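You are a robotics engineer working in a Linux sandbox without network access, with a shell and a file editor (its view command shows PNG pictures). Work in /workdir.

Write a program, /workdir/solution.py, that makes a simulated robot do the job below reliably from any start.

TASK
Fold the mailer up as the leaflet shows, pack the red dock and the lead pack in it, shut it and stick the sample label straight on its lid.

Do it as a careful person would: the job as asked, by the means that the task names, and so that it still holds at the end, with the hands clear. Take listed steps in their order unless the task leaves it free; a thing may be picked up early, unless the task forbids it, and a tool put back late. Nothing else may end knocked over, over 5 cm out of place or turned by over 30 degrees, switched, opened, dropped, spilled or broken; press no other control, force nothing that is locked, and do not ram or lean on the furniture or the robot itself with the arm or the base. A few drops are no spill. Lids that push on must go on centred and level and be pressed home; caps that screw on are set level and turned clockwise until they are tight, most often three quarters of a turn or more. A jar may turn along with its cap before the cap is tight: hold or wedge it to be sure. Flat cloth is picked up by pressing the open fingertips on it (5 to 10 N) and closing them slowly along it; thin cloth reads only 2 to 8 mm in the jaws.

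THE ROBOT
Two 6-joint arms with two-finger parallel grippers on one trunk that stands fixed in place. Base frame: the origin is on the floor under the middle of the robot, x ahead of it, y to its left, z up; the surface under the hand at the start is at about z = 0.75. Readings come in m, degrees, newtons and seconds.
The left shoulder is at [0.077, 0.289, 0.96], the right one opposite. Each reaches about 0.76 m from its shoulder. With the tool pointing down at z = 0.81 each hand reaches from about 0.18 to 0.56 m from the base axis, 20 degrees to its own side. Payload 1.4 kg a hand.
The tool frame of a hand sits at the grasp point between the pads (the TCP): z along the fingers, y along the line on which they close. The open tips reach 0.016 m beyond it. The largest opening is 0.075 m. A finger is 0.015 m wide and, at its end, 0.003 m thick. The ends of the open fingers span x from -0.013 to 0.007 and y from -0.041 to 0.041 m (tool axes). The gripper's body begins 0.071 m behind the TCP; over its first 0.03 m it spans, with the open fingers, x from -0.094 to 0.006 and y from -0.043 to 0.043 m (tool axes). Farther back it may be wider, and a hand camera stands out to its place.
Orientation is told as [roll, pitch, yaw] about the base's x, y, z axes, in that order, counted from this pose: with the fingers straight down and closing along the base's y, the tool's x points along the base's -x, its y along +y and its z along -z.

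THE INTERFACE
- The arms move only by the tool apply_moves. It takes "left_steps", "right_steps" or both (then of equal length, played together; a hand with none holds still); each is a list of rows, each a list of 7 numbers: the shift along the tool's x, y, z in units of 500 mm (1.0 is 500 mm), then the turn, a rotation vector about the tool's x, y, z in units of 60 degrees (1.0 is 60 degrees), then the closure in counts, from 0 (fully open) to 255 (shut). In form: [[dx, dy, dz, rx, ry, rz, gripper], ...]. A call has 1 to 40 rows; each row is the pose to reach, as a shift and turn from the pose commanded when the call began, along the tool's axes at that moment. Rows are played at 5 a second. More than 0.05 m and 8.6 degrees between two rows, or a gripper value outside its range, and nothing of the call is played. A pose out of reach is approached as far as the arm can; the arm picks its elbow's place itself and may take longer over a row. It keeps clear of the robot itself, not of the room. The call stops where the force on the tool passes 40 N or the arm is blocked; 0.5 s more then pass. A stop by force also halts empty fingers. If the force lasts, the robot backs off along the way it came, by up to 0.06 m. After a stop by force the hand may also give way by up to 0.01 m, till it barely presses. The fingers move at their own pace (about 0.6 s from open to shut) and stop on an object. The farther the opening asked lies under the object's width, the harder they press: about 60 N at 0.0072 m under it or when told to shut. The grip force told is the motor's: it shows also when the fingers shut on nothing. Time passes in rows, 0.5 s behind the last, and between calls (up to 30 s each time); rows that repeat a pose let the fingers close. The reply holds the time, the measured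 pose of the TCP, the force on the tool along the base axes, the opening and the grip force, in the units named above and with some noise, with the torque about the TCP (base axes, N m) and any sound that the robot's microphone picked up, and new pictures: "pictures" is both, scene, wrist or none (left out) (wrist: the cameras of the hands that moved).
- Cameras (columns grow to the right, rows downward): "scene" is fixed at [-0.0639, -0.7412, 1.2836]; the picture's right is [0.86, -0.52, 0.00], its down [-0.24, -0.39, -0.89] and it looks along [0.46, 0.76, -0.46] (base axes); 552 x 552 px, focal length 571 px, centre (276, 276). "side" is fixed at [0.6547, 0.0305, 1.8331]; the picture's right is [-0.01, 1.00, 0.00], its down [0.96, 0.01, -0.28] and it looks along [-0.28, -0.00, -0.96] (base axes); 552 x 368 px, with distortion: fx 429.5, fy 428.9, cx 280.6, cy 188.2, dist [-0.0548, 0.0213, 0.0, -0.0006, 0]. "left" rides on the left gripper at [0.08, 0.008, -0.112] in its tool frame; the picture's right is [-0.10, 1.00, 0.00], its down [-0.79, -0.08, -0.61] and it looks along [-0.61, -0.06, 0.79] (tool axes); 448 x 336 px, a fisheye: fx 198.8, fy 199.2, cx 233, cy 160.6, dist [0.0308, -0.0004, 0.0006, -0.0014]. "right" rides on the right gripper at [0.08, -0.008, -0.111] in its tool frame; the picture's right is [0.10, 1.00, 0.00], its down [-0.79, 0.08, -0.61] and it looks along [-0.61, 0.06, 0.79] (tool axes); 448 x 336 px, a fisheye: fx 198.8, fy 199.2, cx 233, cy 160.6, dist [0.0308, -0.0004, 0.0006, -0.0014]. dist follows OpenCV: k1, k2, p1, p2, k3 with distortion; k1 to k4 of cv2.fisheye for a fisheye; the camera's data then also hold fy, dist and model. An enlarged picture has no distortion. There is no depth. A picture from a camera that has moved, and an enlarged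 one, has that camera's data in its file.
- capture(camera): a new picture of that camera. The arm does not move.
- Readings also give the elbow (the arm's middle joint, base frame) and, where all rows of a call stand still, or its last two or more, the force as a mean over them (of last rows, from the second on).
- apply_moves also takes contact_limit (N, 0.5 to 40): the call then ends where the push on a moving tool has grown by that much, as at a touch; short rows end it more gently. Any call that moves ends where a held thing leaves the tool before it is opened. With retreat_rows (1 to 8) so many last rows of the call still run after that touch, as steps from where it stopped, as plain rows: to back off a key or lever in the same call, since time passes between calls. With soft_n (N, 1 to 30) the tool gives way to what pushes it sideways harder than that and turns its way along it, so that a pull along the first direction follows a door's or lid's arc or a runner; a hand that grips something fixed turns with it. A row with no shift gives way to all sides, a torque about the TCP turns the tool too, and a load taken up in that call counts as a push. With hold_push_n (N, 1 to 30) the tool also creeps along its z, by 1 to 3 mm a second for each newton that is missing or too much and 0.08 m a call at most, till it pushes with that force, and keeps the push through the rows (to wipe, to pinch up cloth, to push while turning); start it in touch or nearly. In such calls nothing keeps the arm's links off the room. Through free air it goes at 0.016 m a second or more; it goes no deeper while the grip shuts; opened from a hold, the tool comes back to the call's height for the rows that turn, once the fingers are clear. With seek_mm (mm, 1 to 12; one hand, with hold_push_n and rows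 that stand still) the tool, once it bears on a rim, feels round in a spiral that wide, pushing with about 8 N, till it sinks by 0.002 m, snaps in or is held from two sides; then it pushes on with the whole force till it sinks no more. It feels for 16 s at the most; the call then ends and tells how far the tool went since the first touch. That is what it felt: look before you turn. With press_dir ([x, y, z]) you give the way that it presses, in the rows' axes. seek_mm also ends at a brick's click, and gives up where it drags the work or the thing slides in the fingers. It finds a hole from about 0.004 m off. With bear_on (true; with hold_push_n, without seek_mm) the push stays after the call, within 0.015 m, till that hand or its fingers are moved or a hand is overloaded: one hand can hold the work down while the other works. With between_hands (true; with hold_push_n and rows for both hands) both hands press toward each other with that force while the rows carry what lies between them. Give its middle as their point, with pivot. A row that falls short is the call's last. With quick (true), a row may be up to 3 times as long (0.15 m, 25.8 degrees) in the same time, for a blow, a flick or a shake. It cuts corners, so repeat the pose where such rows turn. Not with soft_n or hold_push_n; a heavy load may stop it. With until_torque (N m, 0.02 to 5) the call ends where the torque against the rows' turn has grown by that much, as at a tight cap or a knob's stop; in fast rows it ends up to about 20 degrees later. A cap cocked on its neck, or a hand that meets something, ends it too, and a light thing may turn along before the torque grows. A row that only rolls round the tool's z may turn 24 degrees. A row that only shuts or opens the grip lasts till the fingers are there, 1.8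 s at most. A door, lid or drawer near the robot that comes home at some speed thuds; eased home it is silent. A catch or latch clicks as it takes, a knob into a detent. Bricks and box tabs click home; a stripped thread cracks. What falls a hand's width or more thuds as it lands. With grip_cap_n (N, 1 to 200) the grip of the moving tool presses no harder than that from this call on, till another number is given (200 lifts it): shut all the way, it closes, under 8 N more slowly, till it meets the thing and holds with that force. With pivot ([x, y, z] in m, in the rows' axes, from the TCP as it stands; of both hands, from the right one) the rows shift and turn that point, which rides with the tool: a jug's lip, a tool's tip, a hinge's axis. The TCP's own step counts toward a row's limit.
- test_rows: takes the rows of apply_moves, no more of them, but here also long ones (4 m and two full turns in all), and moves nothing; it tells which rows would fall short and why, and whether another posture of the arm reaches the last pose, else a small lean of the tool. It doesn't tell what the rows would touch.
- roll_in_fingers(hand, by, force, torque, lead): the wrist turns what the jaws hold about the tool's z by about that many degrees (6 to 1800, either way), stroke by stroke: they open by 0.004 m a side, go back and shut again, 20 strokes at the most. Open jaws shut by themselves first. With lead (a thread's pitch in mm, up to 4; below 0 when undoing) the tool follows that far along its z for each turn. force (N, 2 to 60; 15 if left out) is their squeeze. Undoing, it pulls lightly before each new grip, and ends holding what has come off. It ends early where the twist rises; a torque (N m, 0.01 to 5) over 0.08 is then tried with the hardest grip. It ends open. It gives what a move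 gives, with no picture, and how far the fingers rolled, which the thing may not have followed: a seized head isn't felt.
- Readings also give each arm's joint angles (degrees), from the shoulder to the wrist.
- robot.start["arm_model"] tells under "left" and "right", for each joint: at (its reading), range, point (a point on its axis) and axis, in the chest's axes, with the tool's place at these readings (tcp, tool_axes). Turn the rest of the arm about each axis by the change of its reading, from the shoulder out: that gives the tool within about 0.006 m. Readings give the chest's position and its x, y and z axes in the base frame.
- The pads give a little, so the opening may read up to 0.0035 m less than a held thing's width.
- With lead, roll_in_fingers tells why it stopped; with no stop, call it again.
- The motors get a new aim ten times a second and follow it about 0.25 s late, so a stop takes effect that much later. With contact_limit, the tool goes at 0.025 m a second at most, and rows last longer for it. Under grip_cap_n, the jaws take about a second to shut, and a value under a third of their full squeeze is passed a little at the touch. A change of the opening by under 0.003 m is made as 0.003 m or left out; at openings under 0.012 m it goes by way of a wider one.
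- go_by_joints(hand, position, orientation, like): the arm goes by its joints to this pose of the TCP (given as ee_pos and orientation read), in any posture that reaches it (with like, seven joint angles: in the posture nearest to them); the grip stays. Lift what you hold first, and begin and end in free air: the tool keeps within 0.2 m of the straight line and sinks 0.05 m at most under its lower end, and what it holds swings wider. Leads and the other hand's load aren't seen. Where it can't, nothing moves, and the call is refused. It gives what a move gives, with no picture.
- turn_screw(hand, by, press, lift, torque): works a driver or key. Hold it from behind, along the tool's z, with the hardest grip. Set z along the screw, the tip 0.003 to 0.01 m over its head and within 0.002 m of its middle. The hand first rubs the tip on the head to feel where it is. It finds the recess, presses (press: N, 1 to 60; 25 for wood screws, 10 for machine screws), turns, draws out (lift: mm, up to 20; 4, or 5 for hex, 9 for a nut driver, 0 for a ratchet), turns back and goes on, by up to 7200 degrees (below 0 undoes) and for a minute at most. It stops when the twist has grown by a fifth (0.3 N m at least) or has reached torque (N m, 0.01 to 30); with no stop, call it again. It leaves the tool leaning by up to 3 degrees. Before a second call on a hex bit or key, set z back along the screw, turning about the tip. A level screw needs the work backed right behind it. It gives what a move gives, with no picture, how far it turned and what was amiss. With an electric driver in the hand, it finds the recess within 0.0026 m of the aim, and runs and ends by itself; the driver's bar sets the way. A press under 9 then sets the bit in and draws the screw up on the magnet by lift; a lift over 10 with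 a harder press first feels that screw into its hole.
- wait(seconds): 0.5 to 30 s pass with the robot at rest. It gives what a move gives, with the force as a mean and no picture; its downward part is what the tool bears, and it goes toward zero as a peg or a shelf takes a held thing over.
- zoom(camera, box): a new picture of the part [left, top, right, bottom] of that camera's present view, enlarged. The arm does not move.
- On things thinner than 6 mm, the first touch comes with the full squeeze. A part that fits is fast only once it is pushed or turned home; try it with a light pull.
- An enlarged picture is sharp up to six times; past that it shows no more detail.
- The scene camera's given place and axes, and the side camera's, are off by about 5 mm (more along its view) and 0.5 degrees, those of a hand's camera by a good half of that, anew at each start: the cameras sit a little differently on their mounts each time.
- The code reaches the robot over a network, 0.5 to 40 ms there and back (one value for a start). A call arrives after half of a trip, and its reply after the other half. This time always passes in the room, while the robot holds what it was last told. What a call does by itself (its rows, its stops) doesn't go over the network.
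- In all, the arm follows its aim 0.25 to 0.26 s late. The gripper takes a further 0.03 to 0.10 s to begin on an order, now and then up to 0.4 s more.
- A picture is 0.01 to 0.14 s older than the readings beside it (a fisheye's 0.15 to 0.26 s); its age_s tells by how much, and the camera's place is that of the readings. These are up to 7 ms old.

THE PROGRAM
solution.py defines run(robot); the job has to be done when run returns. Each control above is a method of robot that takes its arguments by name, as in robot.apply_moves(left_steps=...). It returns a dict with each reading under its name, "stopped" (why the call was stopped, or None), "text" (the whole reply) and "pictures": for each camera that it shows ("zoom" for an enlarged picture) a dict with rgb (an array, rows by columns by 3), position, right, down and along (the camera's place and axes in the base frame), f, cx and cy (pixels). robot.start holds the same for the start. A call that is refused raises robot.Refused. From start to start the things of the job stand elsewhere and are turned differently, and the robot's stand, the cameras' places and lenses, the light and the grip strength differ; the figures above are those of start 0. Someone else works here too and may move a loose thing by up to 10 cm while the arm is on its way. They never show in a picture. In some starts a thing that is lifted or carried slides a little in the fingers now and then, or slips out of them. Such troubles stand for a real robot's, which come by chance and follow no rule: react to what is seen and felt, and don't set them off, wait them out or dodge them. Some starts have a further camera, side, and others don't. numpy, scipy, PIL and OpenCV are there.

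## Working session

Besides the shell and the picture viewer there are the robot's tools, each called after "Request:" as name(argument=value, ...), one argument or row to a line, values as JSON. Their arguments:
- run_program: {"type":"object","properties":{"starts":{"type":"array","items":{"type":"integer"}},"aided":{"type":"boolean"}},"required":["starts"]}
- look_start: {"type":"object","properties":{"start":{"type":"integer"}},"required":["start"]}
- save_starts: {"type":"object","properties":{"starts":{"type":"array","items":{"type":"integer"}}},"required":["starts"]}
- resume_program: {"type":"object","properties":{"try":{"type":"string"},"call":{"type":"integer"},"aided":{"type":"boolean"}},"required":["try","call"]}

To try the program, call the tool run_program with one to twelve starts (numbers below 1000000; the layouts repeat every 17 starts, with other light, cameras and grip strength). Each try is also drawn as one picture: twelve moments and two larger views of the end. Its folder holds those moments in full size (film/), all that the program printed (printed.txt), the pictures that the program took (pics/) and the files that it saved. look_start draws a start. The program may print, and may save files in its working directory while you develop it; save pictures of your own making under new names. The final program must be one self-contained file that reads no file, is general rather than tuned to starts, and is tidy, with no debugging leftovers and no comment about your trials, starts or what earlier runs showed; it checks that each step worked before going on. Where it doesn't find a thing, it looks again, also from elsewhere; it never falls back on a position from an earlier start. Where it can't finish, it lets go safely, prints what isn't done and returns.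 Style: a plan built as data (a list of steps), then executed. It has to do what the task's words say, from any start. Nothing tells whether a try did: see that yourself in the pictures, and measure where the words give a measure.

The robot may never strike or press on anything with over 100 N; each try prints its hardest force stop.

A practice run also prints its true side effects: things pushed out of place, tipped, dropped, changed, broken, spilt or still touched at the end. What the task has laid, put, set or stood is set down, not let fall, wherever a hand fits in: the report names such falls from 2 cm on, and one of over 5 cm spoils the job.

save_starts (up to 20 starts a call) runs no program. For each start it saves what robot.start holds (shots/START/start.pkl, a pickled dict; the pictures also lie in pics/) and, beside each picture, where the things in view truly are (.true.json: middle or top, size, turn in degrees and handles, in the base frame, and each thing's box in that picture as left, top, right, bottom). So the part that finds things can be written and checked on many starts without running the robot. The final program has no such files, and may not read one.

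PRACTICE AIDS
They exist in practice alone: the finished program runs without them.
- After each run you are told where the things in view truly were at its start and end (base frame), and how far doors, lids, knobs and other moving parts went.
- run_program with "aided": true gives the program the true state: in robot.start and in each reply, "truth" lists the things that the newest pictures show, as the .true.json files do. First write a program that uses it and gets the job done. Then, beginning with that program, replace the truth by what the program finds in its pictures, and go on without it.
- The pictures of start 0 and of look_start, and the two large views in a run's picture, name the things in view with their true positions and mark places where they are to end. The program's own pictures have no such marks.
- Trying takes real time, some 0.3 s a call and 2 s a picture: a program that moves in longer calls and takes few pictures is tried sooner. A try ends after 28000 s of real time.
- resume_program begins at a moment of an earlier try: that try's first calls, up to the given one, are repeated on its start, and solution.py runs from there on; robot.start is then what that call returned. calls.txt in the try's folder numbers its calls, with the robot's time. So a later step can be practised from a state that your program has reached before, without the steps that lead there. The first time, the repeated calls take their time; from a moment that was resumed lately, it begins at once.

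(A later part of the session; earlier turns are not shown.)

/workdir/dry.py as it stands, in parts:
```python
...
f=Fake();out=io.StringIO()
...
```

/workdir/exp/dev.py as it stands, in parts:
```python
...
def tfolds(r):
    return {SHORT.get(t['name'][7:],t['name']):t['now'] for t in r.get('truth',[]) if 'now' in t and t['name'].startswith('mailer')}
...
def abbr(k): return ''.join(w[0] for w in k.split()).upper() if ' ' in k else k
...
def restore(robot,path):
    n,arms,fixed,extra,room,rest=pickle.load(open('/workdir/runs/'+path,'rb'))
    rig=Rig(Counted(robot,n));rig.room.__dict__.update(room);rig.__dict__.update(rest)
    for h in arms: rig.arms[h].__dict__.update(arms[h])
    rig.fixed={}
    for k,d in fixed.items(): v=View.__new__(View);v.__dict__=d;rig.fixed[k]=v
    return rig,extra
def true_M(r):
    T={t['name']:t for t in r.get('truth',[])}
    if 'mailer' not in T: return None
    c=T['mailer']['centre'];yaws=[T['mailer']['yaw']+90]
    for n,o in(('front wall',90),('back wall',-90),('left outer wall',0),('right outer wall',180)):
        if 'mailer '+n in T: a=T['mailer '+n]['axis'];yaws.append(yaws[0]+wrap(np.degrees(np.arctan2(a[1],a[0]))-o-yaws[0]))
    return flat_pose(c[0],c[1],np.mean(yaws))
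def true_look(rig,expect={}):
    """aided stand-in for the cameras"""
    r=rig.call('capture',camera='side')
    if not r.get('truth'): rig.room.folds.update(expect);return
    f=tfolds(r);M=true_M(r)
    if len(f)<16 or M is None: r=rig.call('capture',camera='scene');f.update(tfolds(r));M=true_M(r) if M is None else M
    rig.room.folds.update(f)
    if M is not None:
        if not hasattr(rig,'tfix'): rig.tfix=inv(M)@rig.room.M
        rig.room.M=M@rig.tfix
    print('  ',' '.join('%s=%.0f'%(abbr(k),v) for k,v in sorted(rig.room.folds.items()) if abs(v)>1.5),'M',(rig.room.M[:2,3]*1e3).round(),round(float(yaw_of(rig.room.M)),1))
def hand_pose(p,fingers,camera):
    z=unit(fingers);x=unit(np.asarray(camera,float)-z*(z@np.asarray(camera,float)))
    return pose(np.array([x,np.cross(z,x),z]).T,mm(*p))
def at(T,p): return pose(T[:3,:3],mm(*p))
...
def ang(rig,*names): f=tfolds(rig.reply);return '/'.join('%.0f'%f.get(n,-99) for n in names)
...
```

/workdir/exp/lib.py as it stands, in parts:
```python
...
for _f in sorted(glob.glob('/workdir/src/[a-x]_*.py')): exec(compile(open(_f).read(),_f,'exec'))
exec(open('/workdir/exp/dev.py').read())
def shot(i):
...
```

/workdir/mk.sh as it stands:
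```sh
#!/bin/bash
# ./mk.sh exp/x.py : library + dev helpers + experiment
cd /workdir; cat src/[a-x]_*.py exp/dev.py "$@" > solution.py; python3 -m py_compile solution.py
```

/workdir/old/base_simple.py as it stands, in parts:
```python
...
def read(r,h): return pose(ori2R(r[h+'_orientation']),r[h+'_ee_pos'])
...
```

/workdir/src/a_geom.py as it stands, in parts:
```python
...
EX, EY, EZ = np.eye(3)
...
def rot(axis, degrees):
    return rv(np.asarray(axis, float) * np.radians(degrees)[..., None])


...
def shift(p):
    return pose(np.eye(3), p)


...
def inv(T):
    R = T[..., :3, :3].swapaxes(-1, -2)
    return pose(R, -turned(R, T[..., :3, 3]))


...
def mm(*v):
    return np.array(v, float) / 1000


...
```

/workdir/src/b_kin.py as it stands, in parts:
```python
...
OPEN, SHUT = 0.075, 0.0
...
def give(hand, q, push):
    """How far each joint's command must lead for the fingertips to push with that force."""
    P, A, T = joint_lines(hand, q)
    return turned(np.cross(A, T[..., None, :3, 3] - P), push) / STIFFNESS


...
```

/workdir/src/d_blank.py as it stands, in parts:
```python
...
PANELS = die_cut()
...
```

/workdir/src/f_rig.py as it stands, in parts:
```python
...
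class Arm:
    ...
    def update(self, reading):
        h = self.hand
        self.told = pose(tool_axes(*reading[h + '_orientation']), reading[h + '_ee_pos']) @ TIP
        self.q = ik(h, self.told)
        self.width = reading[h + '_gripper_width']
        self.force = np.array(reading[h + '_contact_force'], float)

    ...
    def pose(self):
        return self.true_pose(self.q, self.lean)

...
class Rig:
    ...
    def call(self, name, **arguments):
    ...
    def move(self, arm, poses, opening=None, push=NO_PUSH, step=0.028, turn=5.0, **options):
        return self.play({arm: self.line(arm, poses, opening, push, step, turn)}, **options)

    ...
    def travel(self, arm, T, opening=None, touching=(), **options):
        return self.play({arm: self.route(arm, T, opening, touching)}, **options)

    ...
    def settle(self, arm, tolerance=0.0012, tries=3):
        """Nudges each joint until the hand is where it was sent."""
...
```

Request:
resume_program(
  try="029_start9",
  call=58,
  aided=true,
)

```text
start 9: the program crashed; ended at 122 s after 15 calls; force stops 0; side effects: none; picture: runs/030_start9/film.png
truly, at the start (base frame, m): mailer middle [0.413, 0.03, 0.751], turned -87.0 degrees; red dock middle [0.404, -0.253, 0.779], turned 143.0 degrees; mailer inside top [0.417, 0.03, 0.752], turned -87.0 degrees; lead pack middle [0.344, -0.325, 0.765], turned 137.0 degrees; sample label middle [0.396, 0.39, 0.825], turned -60.0 degrees; mailer right inner wall middle [0.423, -0.15, 0.751], turned to -0.1 degrees (shut 90.0, open 0.0); sample tray middle [0.375, -0.288, 0.757], turned 140.0 degrees; mailer right wall top middle [0.421, -0.117, 0.751], turned to -0.1 degrees (shut 90.0, open 0.0); mailer right front ear middle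 [0.337, -0.075, 0.751], turned to 0.0 degrees (shut 90.0, open 0.0); mailer right outer wall middle [0.419, -0.083, 0.751], turned to 0.1 degrees (shut 90.0, open 0.0); mailer left front ear middle [0.327, 0.127, 0.751], turned to 0.0 degrees (shut 90.0, open 0.0); mailer front wall middle [0.331, 0.026, 0.751], turned to 0.0 degrees (shut 90.0, open 0.0); mailer right back ear middle [0.5, -0.066, 0.751], turned to -0.0 degrees (shut 90.0, open 0.0); mailer left outer wall middle [0.407, 0.143, 0.751], turned to 0.0 degrees (shut 90.0, open 0.0); mailer left wall top middle [0.406, 0.177, 0.751], turned to -0.0 degrees (shut 90.0, open 0.0); mailer left inner wall middle [0.404, 0.211, 0.751], turned to -0.0 degrees (shut 90.0, open 0.0)
truly, at the end (base frame, m): mailer middle [0.395, 0.046, 0.751], turned -86.0 degrees; red dock middle [0.4, -0.252, 0.778], turned 145.0 degrees; mailer inside top [0.399, 0.047, 0.752], turned -86.0 degrees; lead pack middle [0.342, -0.325, 0.764], turned 139.0 degrees; sample label middle [0.396, 0.39, 0.825], turned -60.0 degrees; label feeder middle [0.434, 0.411, 0.787], turned -60.0 degrees; sample tray middle [0.372, -0.287, 0.756], turned 142.0 degrees; mailer left inner wall middle [0.383, 0.227, 0.751], turned to -0.0 degrees (shut 90.0, open 0.0); mailer left wall top middle [0.385, 0.193, 0.751], turned to -0.0 degrees (shut 90.0, open 0.0); mailer left front ear middle [0.307, 0.141, 0.751], turned to 0.0 degrees (shut 90.0, open 0.0); mailer left outer wall middle [0.388, 0.159, 0.751], turned to 0.0 degrees (shut 90.0, open 0.0); mailer right inner wall middle [0.408, -0.134, 0.751], turned to -0.0 degrees (shut 90.0, open 0.0); mailer left back ear middle [0.47, 0.152, 0.751], turned to 0.0 degrees (shut 90.0, open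 0.0); mailer right wall top middle [0.405, -0.101, 0.751], turned to -0.0 degrees (shut 90.0, open 0.0); mailer right front ear middle [0.321, -0.06, 0.751], turned to 0.1 degrees (shut 90.0, open 0.0); mailer right outer wall middle [0.403, -0.066, 0.751], turned to 0.0 degrees (shut 90.0, open 0.0)
truly, parts that move: mailer right inner wall turns from 90 (shut) to 0 (open) degrees: -0.1 at the start, -0.1 to -0 on the way, -0 at the end; mailer right wall top turns from 90 (shut) to 0 (open) degrees: -0.1 at the start, -0.1 to -0 on the way, -0 at the end; mailer right front ear turns from 90 (shut) to 0 (open) degrees: 0 at the start, 0 to 0.1 on the way, 0.1 at the end; mailer right outer wall turns from 90 (shut) to 0 (open) degrees: 0.1 at the start, 0 to 0.1 on the way, 0 at the end; mailer left front ear turns from 90 (shut) to 0 (open) degrees: 0 at the start, 0 to 0.1 on the way, 0 at the end; mailer front wall turns from 90 (shut) to 0 (open) degrees: 0 at the start, 0 to 7.9 on the way, 0.2 at the end; mailer right back ear turns from 90 (shut) to 0 (open) degrees: -0 at the start, -0 to -0 on the way, 0 at the end; mailer left outer wall turns from 90 (shut) to 0 (open) degrees: 0 at the start, 0 to 0 on the way, 0 at the end
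   plan right 0.09 [ 0.5  0.4 -0.2 -0.1  0.1] 0.0 [-1.3  1.5  0.  -0.2  0.4]
   offset [0.6 1.9 2.8]
     4 [-1. -0. -7.] 8
     6 [42.  7.  6.] 0
    M [400.  45.] 3.8
Traceback (most recent call last):
  File "solution.py", line 1166, in run
    if F['front']>60: break
       ~^^^^^^^^^
KeyError: 'front'
```

```bash
cd /workdir && sed -i 's/    rig.room.folds.update(f)$/    rig.room.folds.update({**{k:0 for k in PANELS if k!="floor"},**rig.room.folds,**f})/' exp/dev.py && python3 - <<'E'
p='/workdir/exp/dev.py';s=open(p).read()
s=s.replace("""    if len(f)<16 or M is None: r=rig.call('capture',camera='scene');f.update(tfolds(r));M=true_M(r) if M is None else M
""","""    for cam in('scene','right','left'):
        if len(f)<16 or M is None: r=rig.call('capture',camera=cam);f.update(tfolds(r));M=true_M(r) if M is None else M
    if len(f)<16: print('   unseen',[abbr(k) for k in PANELS if k not in f][1:])
""")
open(p,'w').write(s)
E
cat > exp/f4.py <<'E'
def run(robot):
    rig,X=restore(robot,'029_start9/ck_moved.pkl');L,R=rig.left,rig.right;M=rig.room.M
    H=hand_pose((15,10,1.6),(0.0,-0.8,-1),(-1,0.8,0));rig.travel(L,M@shift(mm(0,0,30))@H,SHUT);rig.move(L,M@shift(mm(0,0,8))@H);rig.move(L,[M@H,M@H],push=[-1.5*EZ,-16*EZ],step=0.002)
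    rig.call('capture',camera='side')
    Y=-30;op=0.05
    sg=np.sign(hand_pose((0,0,0),(0,0,-1),(0,-1,0))[0,1])*-1
    def P(p): return M@at(pose(rot(EX,side)@rot(EY,-lean),0*EX)@hand_pose((0,0,0),(0,0,-1),(0,-1,0)),p)@shift(mm(-5 if side else 0,-25*sg,0))
    now=lambda:((inv(M)@R.pose@shift(mm(5 if side else 0,25*sg,0)))[:3,3]*1e3)
    def go(p,f=(0,0,0),step=0.003): rig.move(R,P(p),step=step,turn=6,push=M[:3,:3]@f)
    side,lean=0,4
    rig.travel(R,P((-123,Y,25)),op)
    base=dict(push=5,step=0.003,land=2,side=0,lean=4)
    for ch in({},dict(step=0.008),dict(push=8),dict(push=3),dict(side=8),dict(side=25),dict(lean=0.5),dict(lean=-2.5,side=0)):
      c={**base,**ch};side,lean=c['side'],c['lean'];out=[]
      if lean<0: continue
      for rep in range(3):
        go((-121,Y,8),step=0.012);rig.settle(R,tries=1)
        rig.move(R,[P((-121,Y,1)),P((-115,Y,1))],step=0.0025,push=np.array([[0,0,-c['land']],[c['push'],0,-c['land']]])@M[:3,:3].T);p0=now()
        th=np.radians([5,10,15,20]);cs,sn=np.cos(th),np.sin(th)
        rig.move(R,[P(p0+(64-64*a,0,64*b)) for a,b in zip(cs,sn)],step=c['step'],push=np.c_[c['push']*cs,0*cs,-c['push']*sn+4*th]@M[:3,:3].T)
        out.append('%s(%.0f)'%(ang(rig,'front'),now()[0]-p0[0]))
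        go((-125,Y,30),step=0.012)
      print(ch,*out,'rest',tfolds(rig.reply).get('front'))
E
./mk.sh exp/f4.py; time python3 dry.py 029_start9/ck_moved.pkl
```

```text
dry ok, t=141 
real	0m0.759s
user	0m0.792s
sys	0m0.072s
```

Request:
resume_program(
  try="029_start9",
  call=58,
  aided=true,
)

```text
start 9: the program crashed; ended at 142 s after 40 calls; force stops 0; side effects: sample box is still touched; sample box front is still touched; picture: runs/031_start9/film.png
truly, at the start (base frame, m): mailer middle [0.413, 0.03, 0.751], turned -87.0 degrees; red dock middle [0.404, -0.253, 0.779], turned 143.0 degrees; mailer inside top [0.417, 0.03, 0.752], turned -87.0 degrees; lead pack middle [0.344, -0.325, 0.765], turned 137.0 degrees; sample label middle [0.396, 0.39, 0.825], turned -60.0 degrees; mailer right inner wall middle [0.423, -0.15, 0.751], turned to -0.1 degrees (shut 90.0, open 0.0); sample tray middle [0.375, -0.288, 0.757], turned 140.0 degrees; mailer right wall top middle [0.421, -0.117, 0.751], turned to -0.1 degrees (shut 90.0, open 0.0); mailer right front ear middle [0.337, -0.075, 0.751], turned to 0.0 degrees (shut 90.0, open 0.0); mailer right outer wall middle [0.419, -0.083, 0.751], turned to 0.1 degrees (shut 90.0, open 0.0); mailer left front ear middle [0.327, 0.127, 0.751], turned to 0.0 degrees (shut 90.0, open 0.0); mailer front wall middle [0.331, 0.026, 0.751], turned to 0.0 degrees (shut 90.0, open 0.0); mailer right back ear middle [0.5, -0.066, 0.751], turned to -0.0 degrees (shut 90.0, open 0.0); mailer left outer wall middle [0.407, 0.143, 0.751], turned to 0.0 degrees (shut 90.0, open 0.0); mailer left wall top middle [0.406, 0.177, 0.751], turned to -0.0 degrees (shut 90.0, open 0.0); mailer left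 inner wall middle [0.404, 0.211, 0.751], turned to -0.0 degrees (shut 90.0, open 0.0)
truly, at the end (base frame, m): mailer middle [0.396, 0.046, 0.751], turned -86.0 degrees; red dock middle [0.4, -0.252, 0.778], turned 145.0 degrees; mailer inside top [0.4, 0.047, 0.752], turned -86.0 degrees; lead pack middle [0.342, -0.325, 0.764], turned 139.0 degrees; sample label middle [0.396, 0.39, 0.825], turned -60.0 degrees; mailer front wall middle [0.313, 0.041, 0.752], turned to 1.2 degrees (shut 90.0, open 0.0); mailer back wall middle [0.479, 0.052, 0.751], turned to 0.0 degrees (shut 90.0, open 0.0); mailer right front ear middle [0.321, -0.06, 0.752], turned to 0.1 degrees (shut 90.0, open 0.0); mailer left outer wall middle [0.388, 0.159, 0.751], turned to 0.0 degrees (shut 90.0, open 0.0); mailer left back ear middle [0.47, 0.152, 0.751], turned to 0.0 degrees (shut 90.0, open 0.0); mailer right outer wall middle [0.403, -0.066, 0.751], turned to 0.0 degrees (shut 90.0, open 0.0); mailer left front ear middle [0.308, 0.141, 0.752], turned to 0.0 degrees (shut 90.0, open 0.0); mailer left wall top middle [0.386, 0.193, 0.751], turned to -0.0 degrees (shut 90.0, open 0.0); mailer right back ear middle [0.484, -0.049, 0.751], turned to 0.0 degrees (shut 90.0, open 0.0); mailer lid middle [0.56, 0.058, 0.751], turned to -0.0 degrees (shut 90.0, open 0.0); mailer right wall top middle [0.406, -0.101, 0.751], turned to -0.0 degrees (shut 90.0, open 0.0)
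truly, parts that move: mailer right inner wall turns from 90 (shut) to 0 (open) degrees: -0.1 at the start, -0.1 to -0 on the way, -0 at the end; mailer right wall top turns from 90 (shut) to 0 (open) degrees: -0.1 at the start, -0.1 to -0 on the way, -0 at the end; mailer right front ear turns from 90 (shut) to 0 (open) degrees: 0 at the start, 0 to 0.1 on the way, 0.1 at the end; mailer right outer wall turns from 90 (shut) to 0 (open) degrees: 0.1 at the start, 0 to 0.1 on the way, 0 at the end; mailer left front ear turns from 90 (shut) to 0 (open) degrees: 0 at the start, 0 to 0.1 on the way, 0 at the end; mailer front wall turns from 90 (shut) to 0 (open) degrees: 0 at the start, 0 to 12.2 on the way, 1.2 at the end; mailer right back ear turns from 90 (shut) to 0 (open) degrees: -0 at the start, -0 to -0 on the way, 0 at the end; mailer left outer wall turns from 90 (shut) to 0 (open) degrees: 0 at the start, 0 to 0 on the way, 0 at the end
{} 11(2) 11(2) 12(2) rest 0.1
{'step': 0.008} 12(2) 11(2) 11(2) rest 0.0
   ! 97 right hand out of reach, approached as far as the arm can: row 3 (row 3: the arm would meet the other arm; short by 0.007 m and 0.0 degrees)
Traceback (most recent call last):
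  File "solution.py", line 1182, in run
    rig.move(R,[P(p0+(64-64*a,0,64*b)) for a,b in zip(cs,sn)],step=c['step'],push=np.c_[c['push']*cs,0*cs,-c['push']*sn+4*th]@M[:3,:3].T)
    ~~~~~~~~^^^^^^^^^^^^^^^^^^^^^^^^^^^^^^^^^^^^^^^^^^^^^^^^^^^^^^^^^^^^^^^^^^^^^^^^^^^^^^^^^^^^^^^^^^^^^^^^^^^^^^^^^^^^^^^^^^^^^^^^^^^^^
  File "solution.py", line 657, in move
    return self.play({arm: self.line(arm, poses, opening, push, step, turn)}, **options)
           ~~~~~~~~~^^^^^^^^^^^^^^^^^^^^^^^^^^^^^^^^^^^^^^^^^^^^^^^^^^^^^^^^^^^^^^^^^^^^
  File "solution.py", line 640, in play
    return self.send({arm: arm.commands([part[np.ceil(stretch * len(part) - 1e-9).astype(int) - 1] for part in track])
           ~~~~~~~~~^^^^^^^^^^^^^^^^^^^^^^^^^^^^^^^^^^^^^^^^^^^^^^^^^^^^^^^^^^^^^^^^^^^^^^^^^^^^^^^^^^^^^^^^^^^^^^^^^^
  File "solution.py", line 633, in send
    raise Trouble('a move fell short: %s' % (reply['stopped'] or 'out of reach'))
<run_path>.Trouble: a move fell short: out of reach
```

```bash
cd /workdir && python3 - <<'E'
p='/workdir/exp/f4.py';s=open(p).read()
s=s.replace("hand_pose((15,10,1.6),(0.0,-0.8,-1),(-1,0.8,0))","hand_pose((25,30,1.6),(0.0,-1.0,-1),(-0.6,1,0))")
s=s.replace("for ch in({},dict(step=0.008),dict(push=8),","for ch in({},dict(push=8),").replace("range(3)","range(2)")
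s=s.replace("p0=now()\n","p0=now()\n        if rep==0 and not ch: J()\n").replace("        out.append(","        if rep==0 and not ch: J()\n        if rep==1: rig.settle(R,tries=1)\n        if rep==1 and not ch: J()\n        out.append(")
s=s.replace("    side,lean=0,4\n","    side,lean=0,4\n    def J(): print('  miss',np.degrees(R.aim-R.q).round(2),'lean',R.lean.round(1),'give',np.degrees(give('right',R.aim,R.push)).round(2),R.force)\n")
open(p,'w').write(s)
E
./mk.sh exp/f4.py; time python3 dry.py 029_start9/ck_moved.pkl
```

```text
dry ok, t=88 
real	0m0.717s
user	0m0.743s
sys	0m0.098s
```

Request:
resume_program(
  try="029_start9",
  call=58,
  aided=true,
)

```text
start 9: the program ran to its end; ended at 187 s after 71 calls; force stops 0; side effects: sample box is still touched; picture: runs/032_start9/film.png
truly, at the start (base frame, m): mailer middle [0.413, 0.03, 0.751], turned -87.0 degrees; red dock middle [0.404, -0.253, 0.779], turned 143.0 degrees; mailer inside top [0.417, 0.03, 0.752], turned -87.0 degrees; lead pack middle [0.344, -0.325, 0.765], turned 137.0 degrees; sample label middle [0.396, 0.39, 0.825], turned -60.0 degrees; mailer right inner wall middle [0.423, -0.15, 0.751], turned to -0.1 degrees (shut 90.0, open 0.0); sample tray middle [0.375, -0.288, 0.757], turned 140.0 degrees; mailer right wall top middle [0.421, -0.117, 0.751], turned to -0.1 degrees (shut 90.0, open 0.0); mailer right front ear middle [0.337, -0.075, 0.751], turned to 0.0 degrees (shut 90.0, open 0.0); mailer right outer wall middle [0.419, -0.083, 0.751], turned to 0.1 degrees (shut 90.0, open 0.0); mailer left front ear middle [0.327, 0.127, 0.751], turned to 0.0 degrees (shut 90.0, open 0.0); mailer front wall middle [0.331, 0.026, 0.751], turned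 to 0.0 degrees (shut 90.0, open 0.0); mailer right back ear middle [0.5, -0.066, 0.751], turned to -0.0 degrees (shut 90.0, open 0.0); mailer left outer wall middle [0.407, 0.143, 0.751], turned to 0.0 degrees (shut 90.0, open 0.0); mailer left wall top middle [0.406, 0.177, 0.751], turned to -0.0 degrees (shut 90.0, open 0.0); mailer left inner wall middle [0.404, 0.211, 0.751], turned to -0.0 degrees (shut 90.0, open 0.0)
truly, at the end (base frame, m): mailer middle [0.401, 0.045, 0.751], turned -84.0 degrees; red dock middle [0.4, -0.252, 0.778], turned 145.0 degrees; mailer inside top [0.405, 0.046, 0.752], turned -84.0 degrees; lead pack middle [0.342, -0.325, 0.764], turned 139.0 degrees; sample label middle [0.396, 0.39, 0.825], turned -60.0 degrees; mailer front wall middle [0.319, 0.037, 0.751], turned to 0.2 degrees (shut 90.0, open 0.0); mailer back wall middle [0.483, 0.054, 0.751], turned to 0.0 degrees (shut 90.0, open 0.0); mailer left outer wall middle [0.389, 0.158, 0.751], turned to 0.0 degrees (shut 90.0, open 0.0); mailer left back ear middle [0.471, 0.154, 0.751], turned to 0.1 degrees (shut 90.0, open 0.0); mailer right front ear middle [0.331, -0.063, 0.751], turned to 0.1 degrees (shut 90.0, open 0.0); mailer left wall top middle [0.385, 0.192, 0.751], turned to 0.0 degrees (shut 90.0, open 0.0); mailer left front ear middle [0.309, 0.137, 0.751], turned to 0.0 degrees (shut 90.0, open 0.0); mailer right outer wall middle [0.413, -0.067, 0.751], turned to 0.1 degrees (shut 90.0, open 0.0); mailer left inner wall middle [0.382, 0.225, 0.751], turned to -0.0 degrees (shut 90.0, open 0.0); mailer lid middle [0.565, 0.063, 0.751], turned to -0.0 degrees (shut 90.0, open 0.0); mailer left lid wing middle [0.555, 0.159, 0.751], turned to 0.0 degrees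 (shut 90.0, open 0.0)
truly, parts that move: mailer right inner wall turns from 90 (shut) to 0 (open) degrees: -0.1 at the start, -0.1 to -0 on the way, -0 at the end; mailer right wall top turns from 90 (shut) to 0 (open) degrees: -0.1 at the start, -0.1 to -0 on the way, -0 at the end; mailer right front ear turns from 90 (shut) to 0 (open) degrees: 0 at the start, 0 to 0.1 on the way, 0.1 at the end; mailer right outer wall turns from 90 (shut) to 0 (open) degrees: 0.1 at the start, 0 to 0.1 on the way, 0.1 at the end; mailer left front ear turns from 90 (shut) to 0 (open) degrees: 0 at the start, 0 to 0.1 on the way, 0 at the end; mailer front wall turns from 90 (shut) to 0 (open) degrees: 0 at the start, 0 to 12.8 on the way, 0.2 at the end; mailer right back ear turns from 90 (shut) to 0 (open) degrees: -0 at the start, -0 to -0 on the way, 0 at the end; mailer left outer wall turns from 90 (shut) to 0 (open) degrees: 0 at the start, 0 to 0 on the way, 0 at the end
  miss [ 0.09  0.51 -0.53  0.38 -0.18  0.13] lean [-1.   1.  -1.   1.  -0.4 -1. ] give [-1.04  0.08 -0.59 -4.85  3.68 -1.26] [-7.2 -2.6  3.3]
  miss [-0.11 -1.04 -0.51  1.23 -0.17 -0.18] lean [-1.  -1.  -1.   1.  -0.5 -1. ] give [-0.98 -0.3  -0.73 -4.29  3.76 -1.21] [-5.1  0.2 -3.7]
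  miss [ 1.72  0.83  0.93  1.8  -1.52  1.13] lean [-1. -1. -1.  1. -1. -1.] give [-0.98 -0.3  -0.72 -4.29  3.76 -1.21] [-0.1 -0.3 -0.8]
{} 11(2) 0(27) rest 0.1
{'push': 8} 0(50) 1(8) rest 0.6
{'push': 3} 13(5) 1(8) rest 0.7
{'side': 8} 0(31) 0(11) rest 0.2
{'side': 25} 0(33) 0(10) rest 0.0
{'lean': 0.5} -0(31) 0(24) rest 0.2
```

```bash
cd /workdir && ls && wc -l src/*.py exp/*.py
```

```text
__pycache__
dry.py
exp
last.sh
mk.sh
mont.py
old
pics
runs
shots
solution.py
src
start0
v
  124 src/a_geom.py
  102 src/b_kin.py
   74 src/c_cam.py
  138 src/d_blank.py
   75 src/e_room.py
  222 src/f_rig.py
   89 src/g_calib.py
  100 src/h_stroke.py
  151 src/i_fold.py
    4 exp/c0.py
   45 exp/calib0.py
   28 exp/calib1.py
   10 exp/calib2.py
   19 exp/calib3.py
   87 exp/dev.py
   23 exp/e1.py
   26 exp/e10.py
   39 exp/e11.py
   28 exp/e2.py
   28 exp/e3.py
   19 exp/e4.py
   14 exp/e5.py
   23 exp/e6.py
   10 exp/e7.py
   25 exp/e8.py
   12 exp/e9.py
   13 exp/f1.py
   23 exp/f2.py
   14 exp/f3.py
   28 exp/f4.py
    9 exp/id1.py
   17 exp/id2.py
   12 exp/id3.py
   17 exp/kin0.py
    8 exp/lib.py
   11 exp/maps.py
   23 exp/rect.py
   10 exp/t_balls.py
   12 exp/t_blank.py
 1712 total
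```

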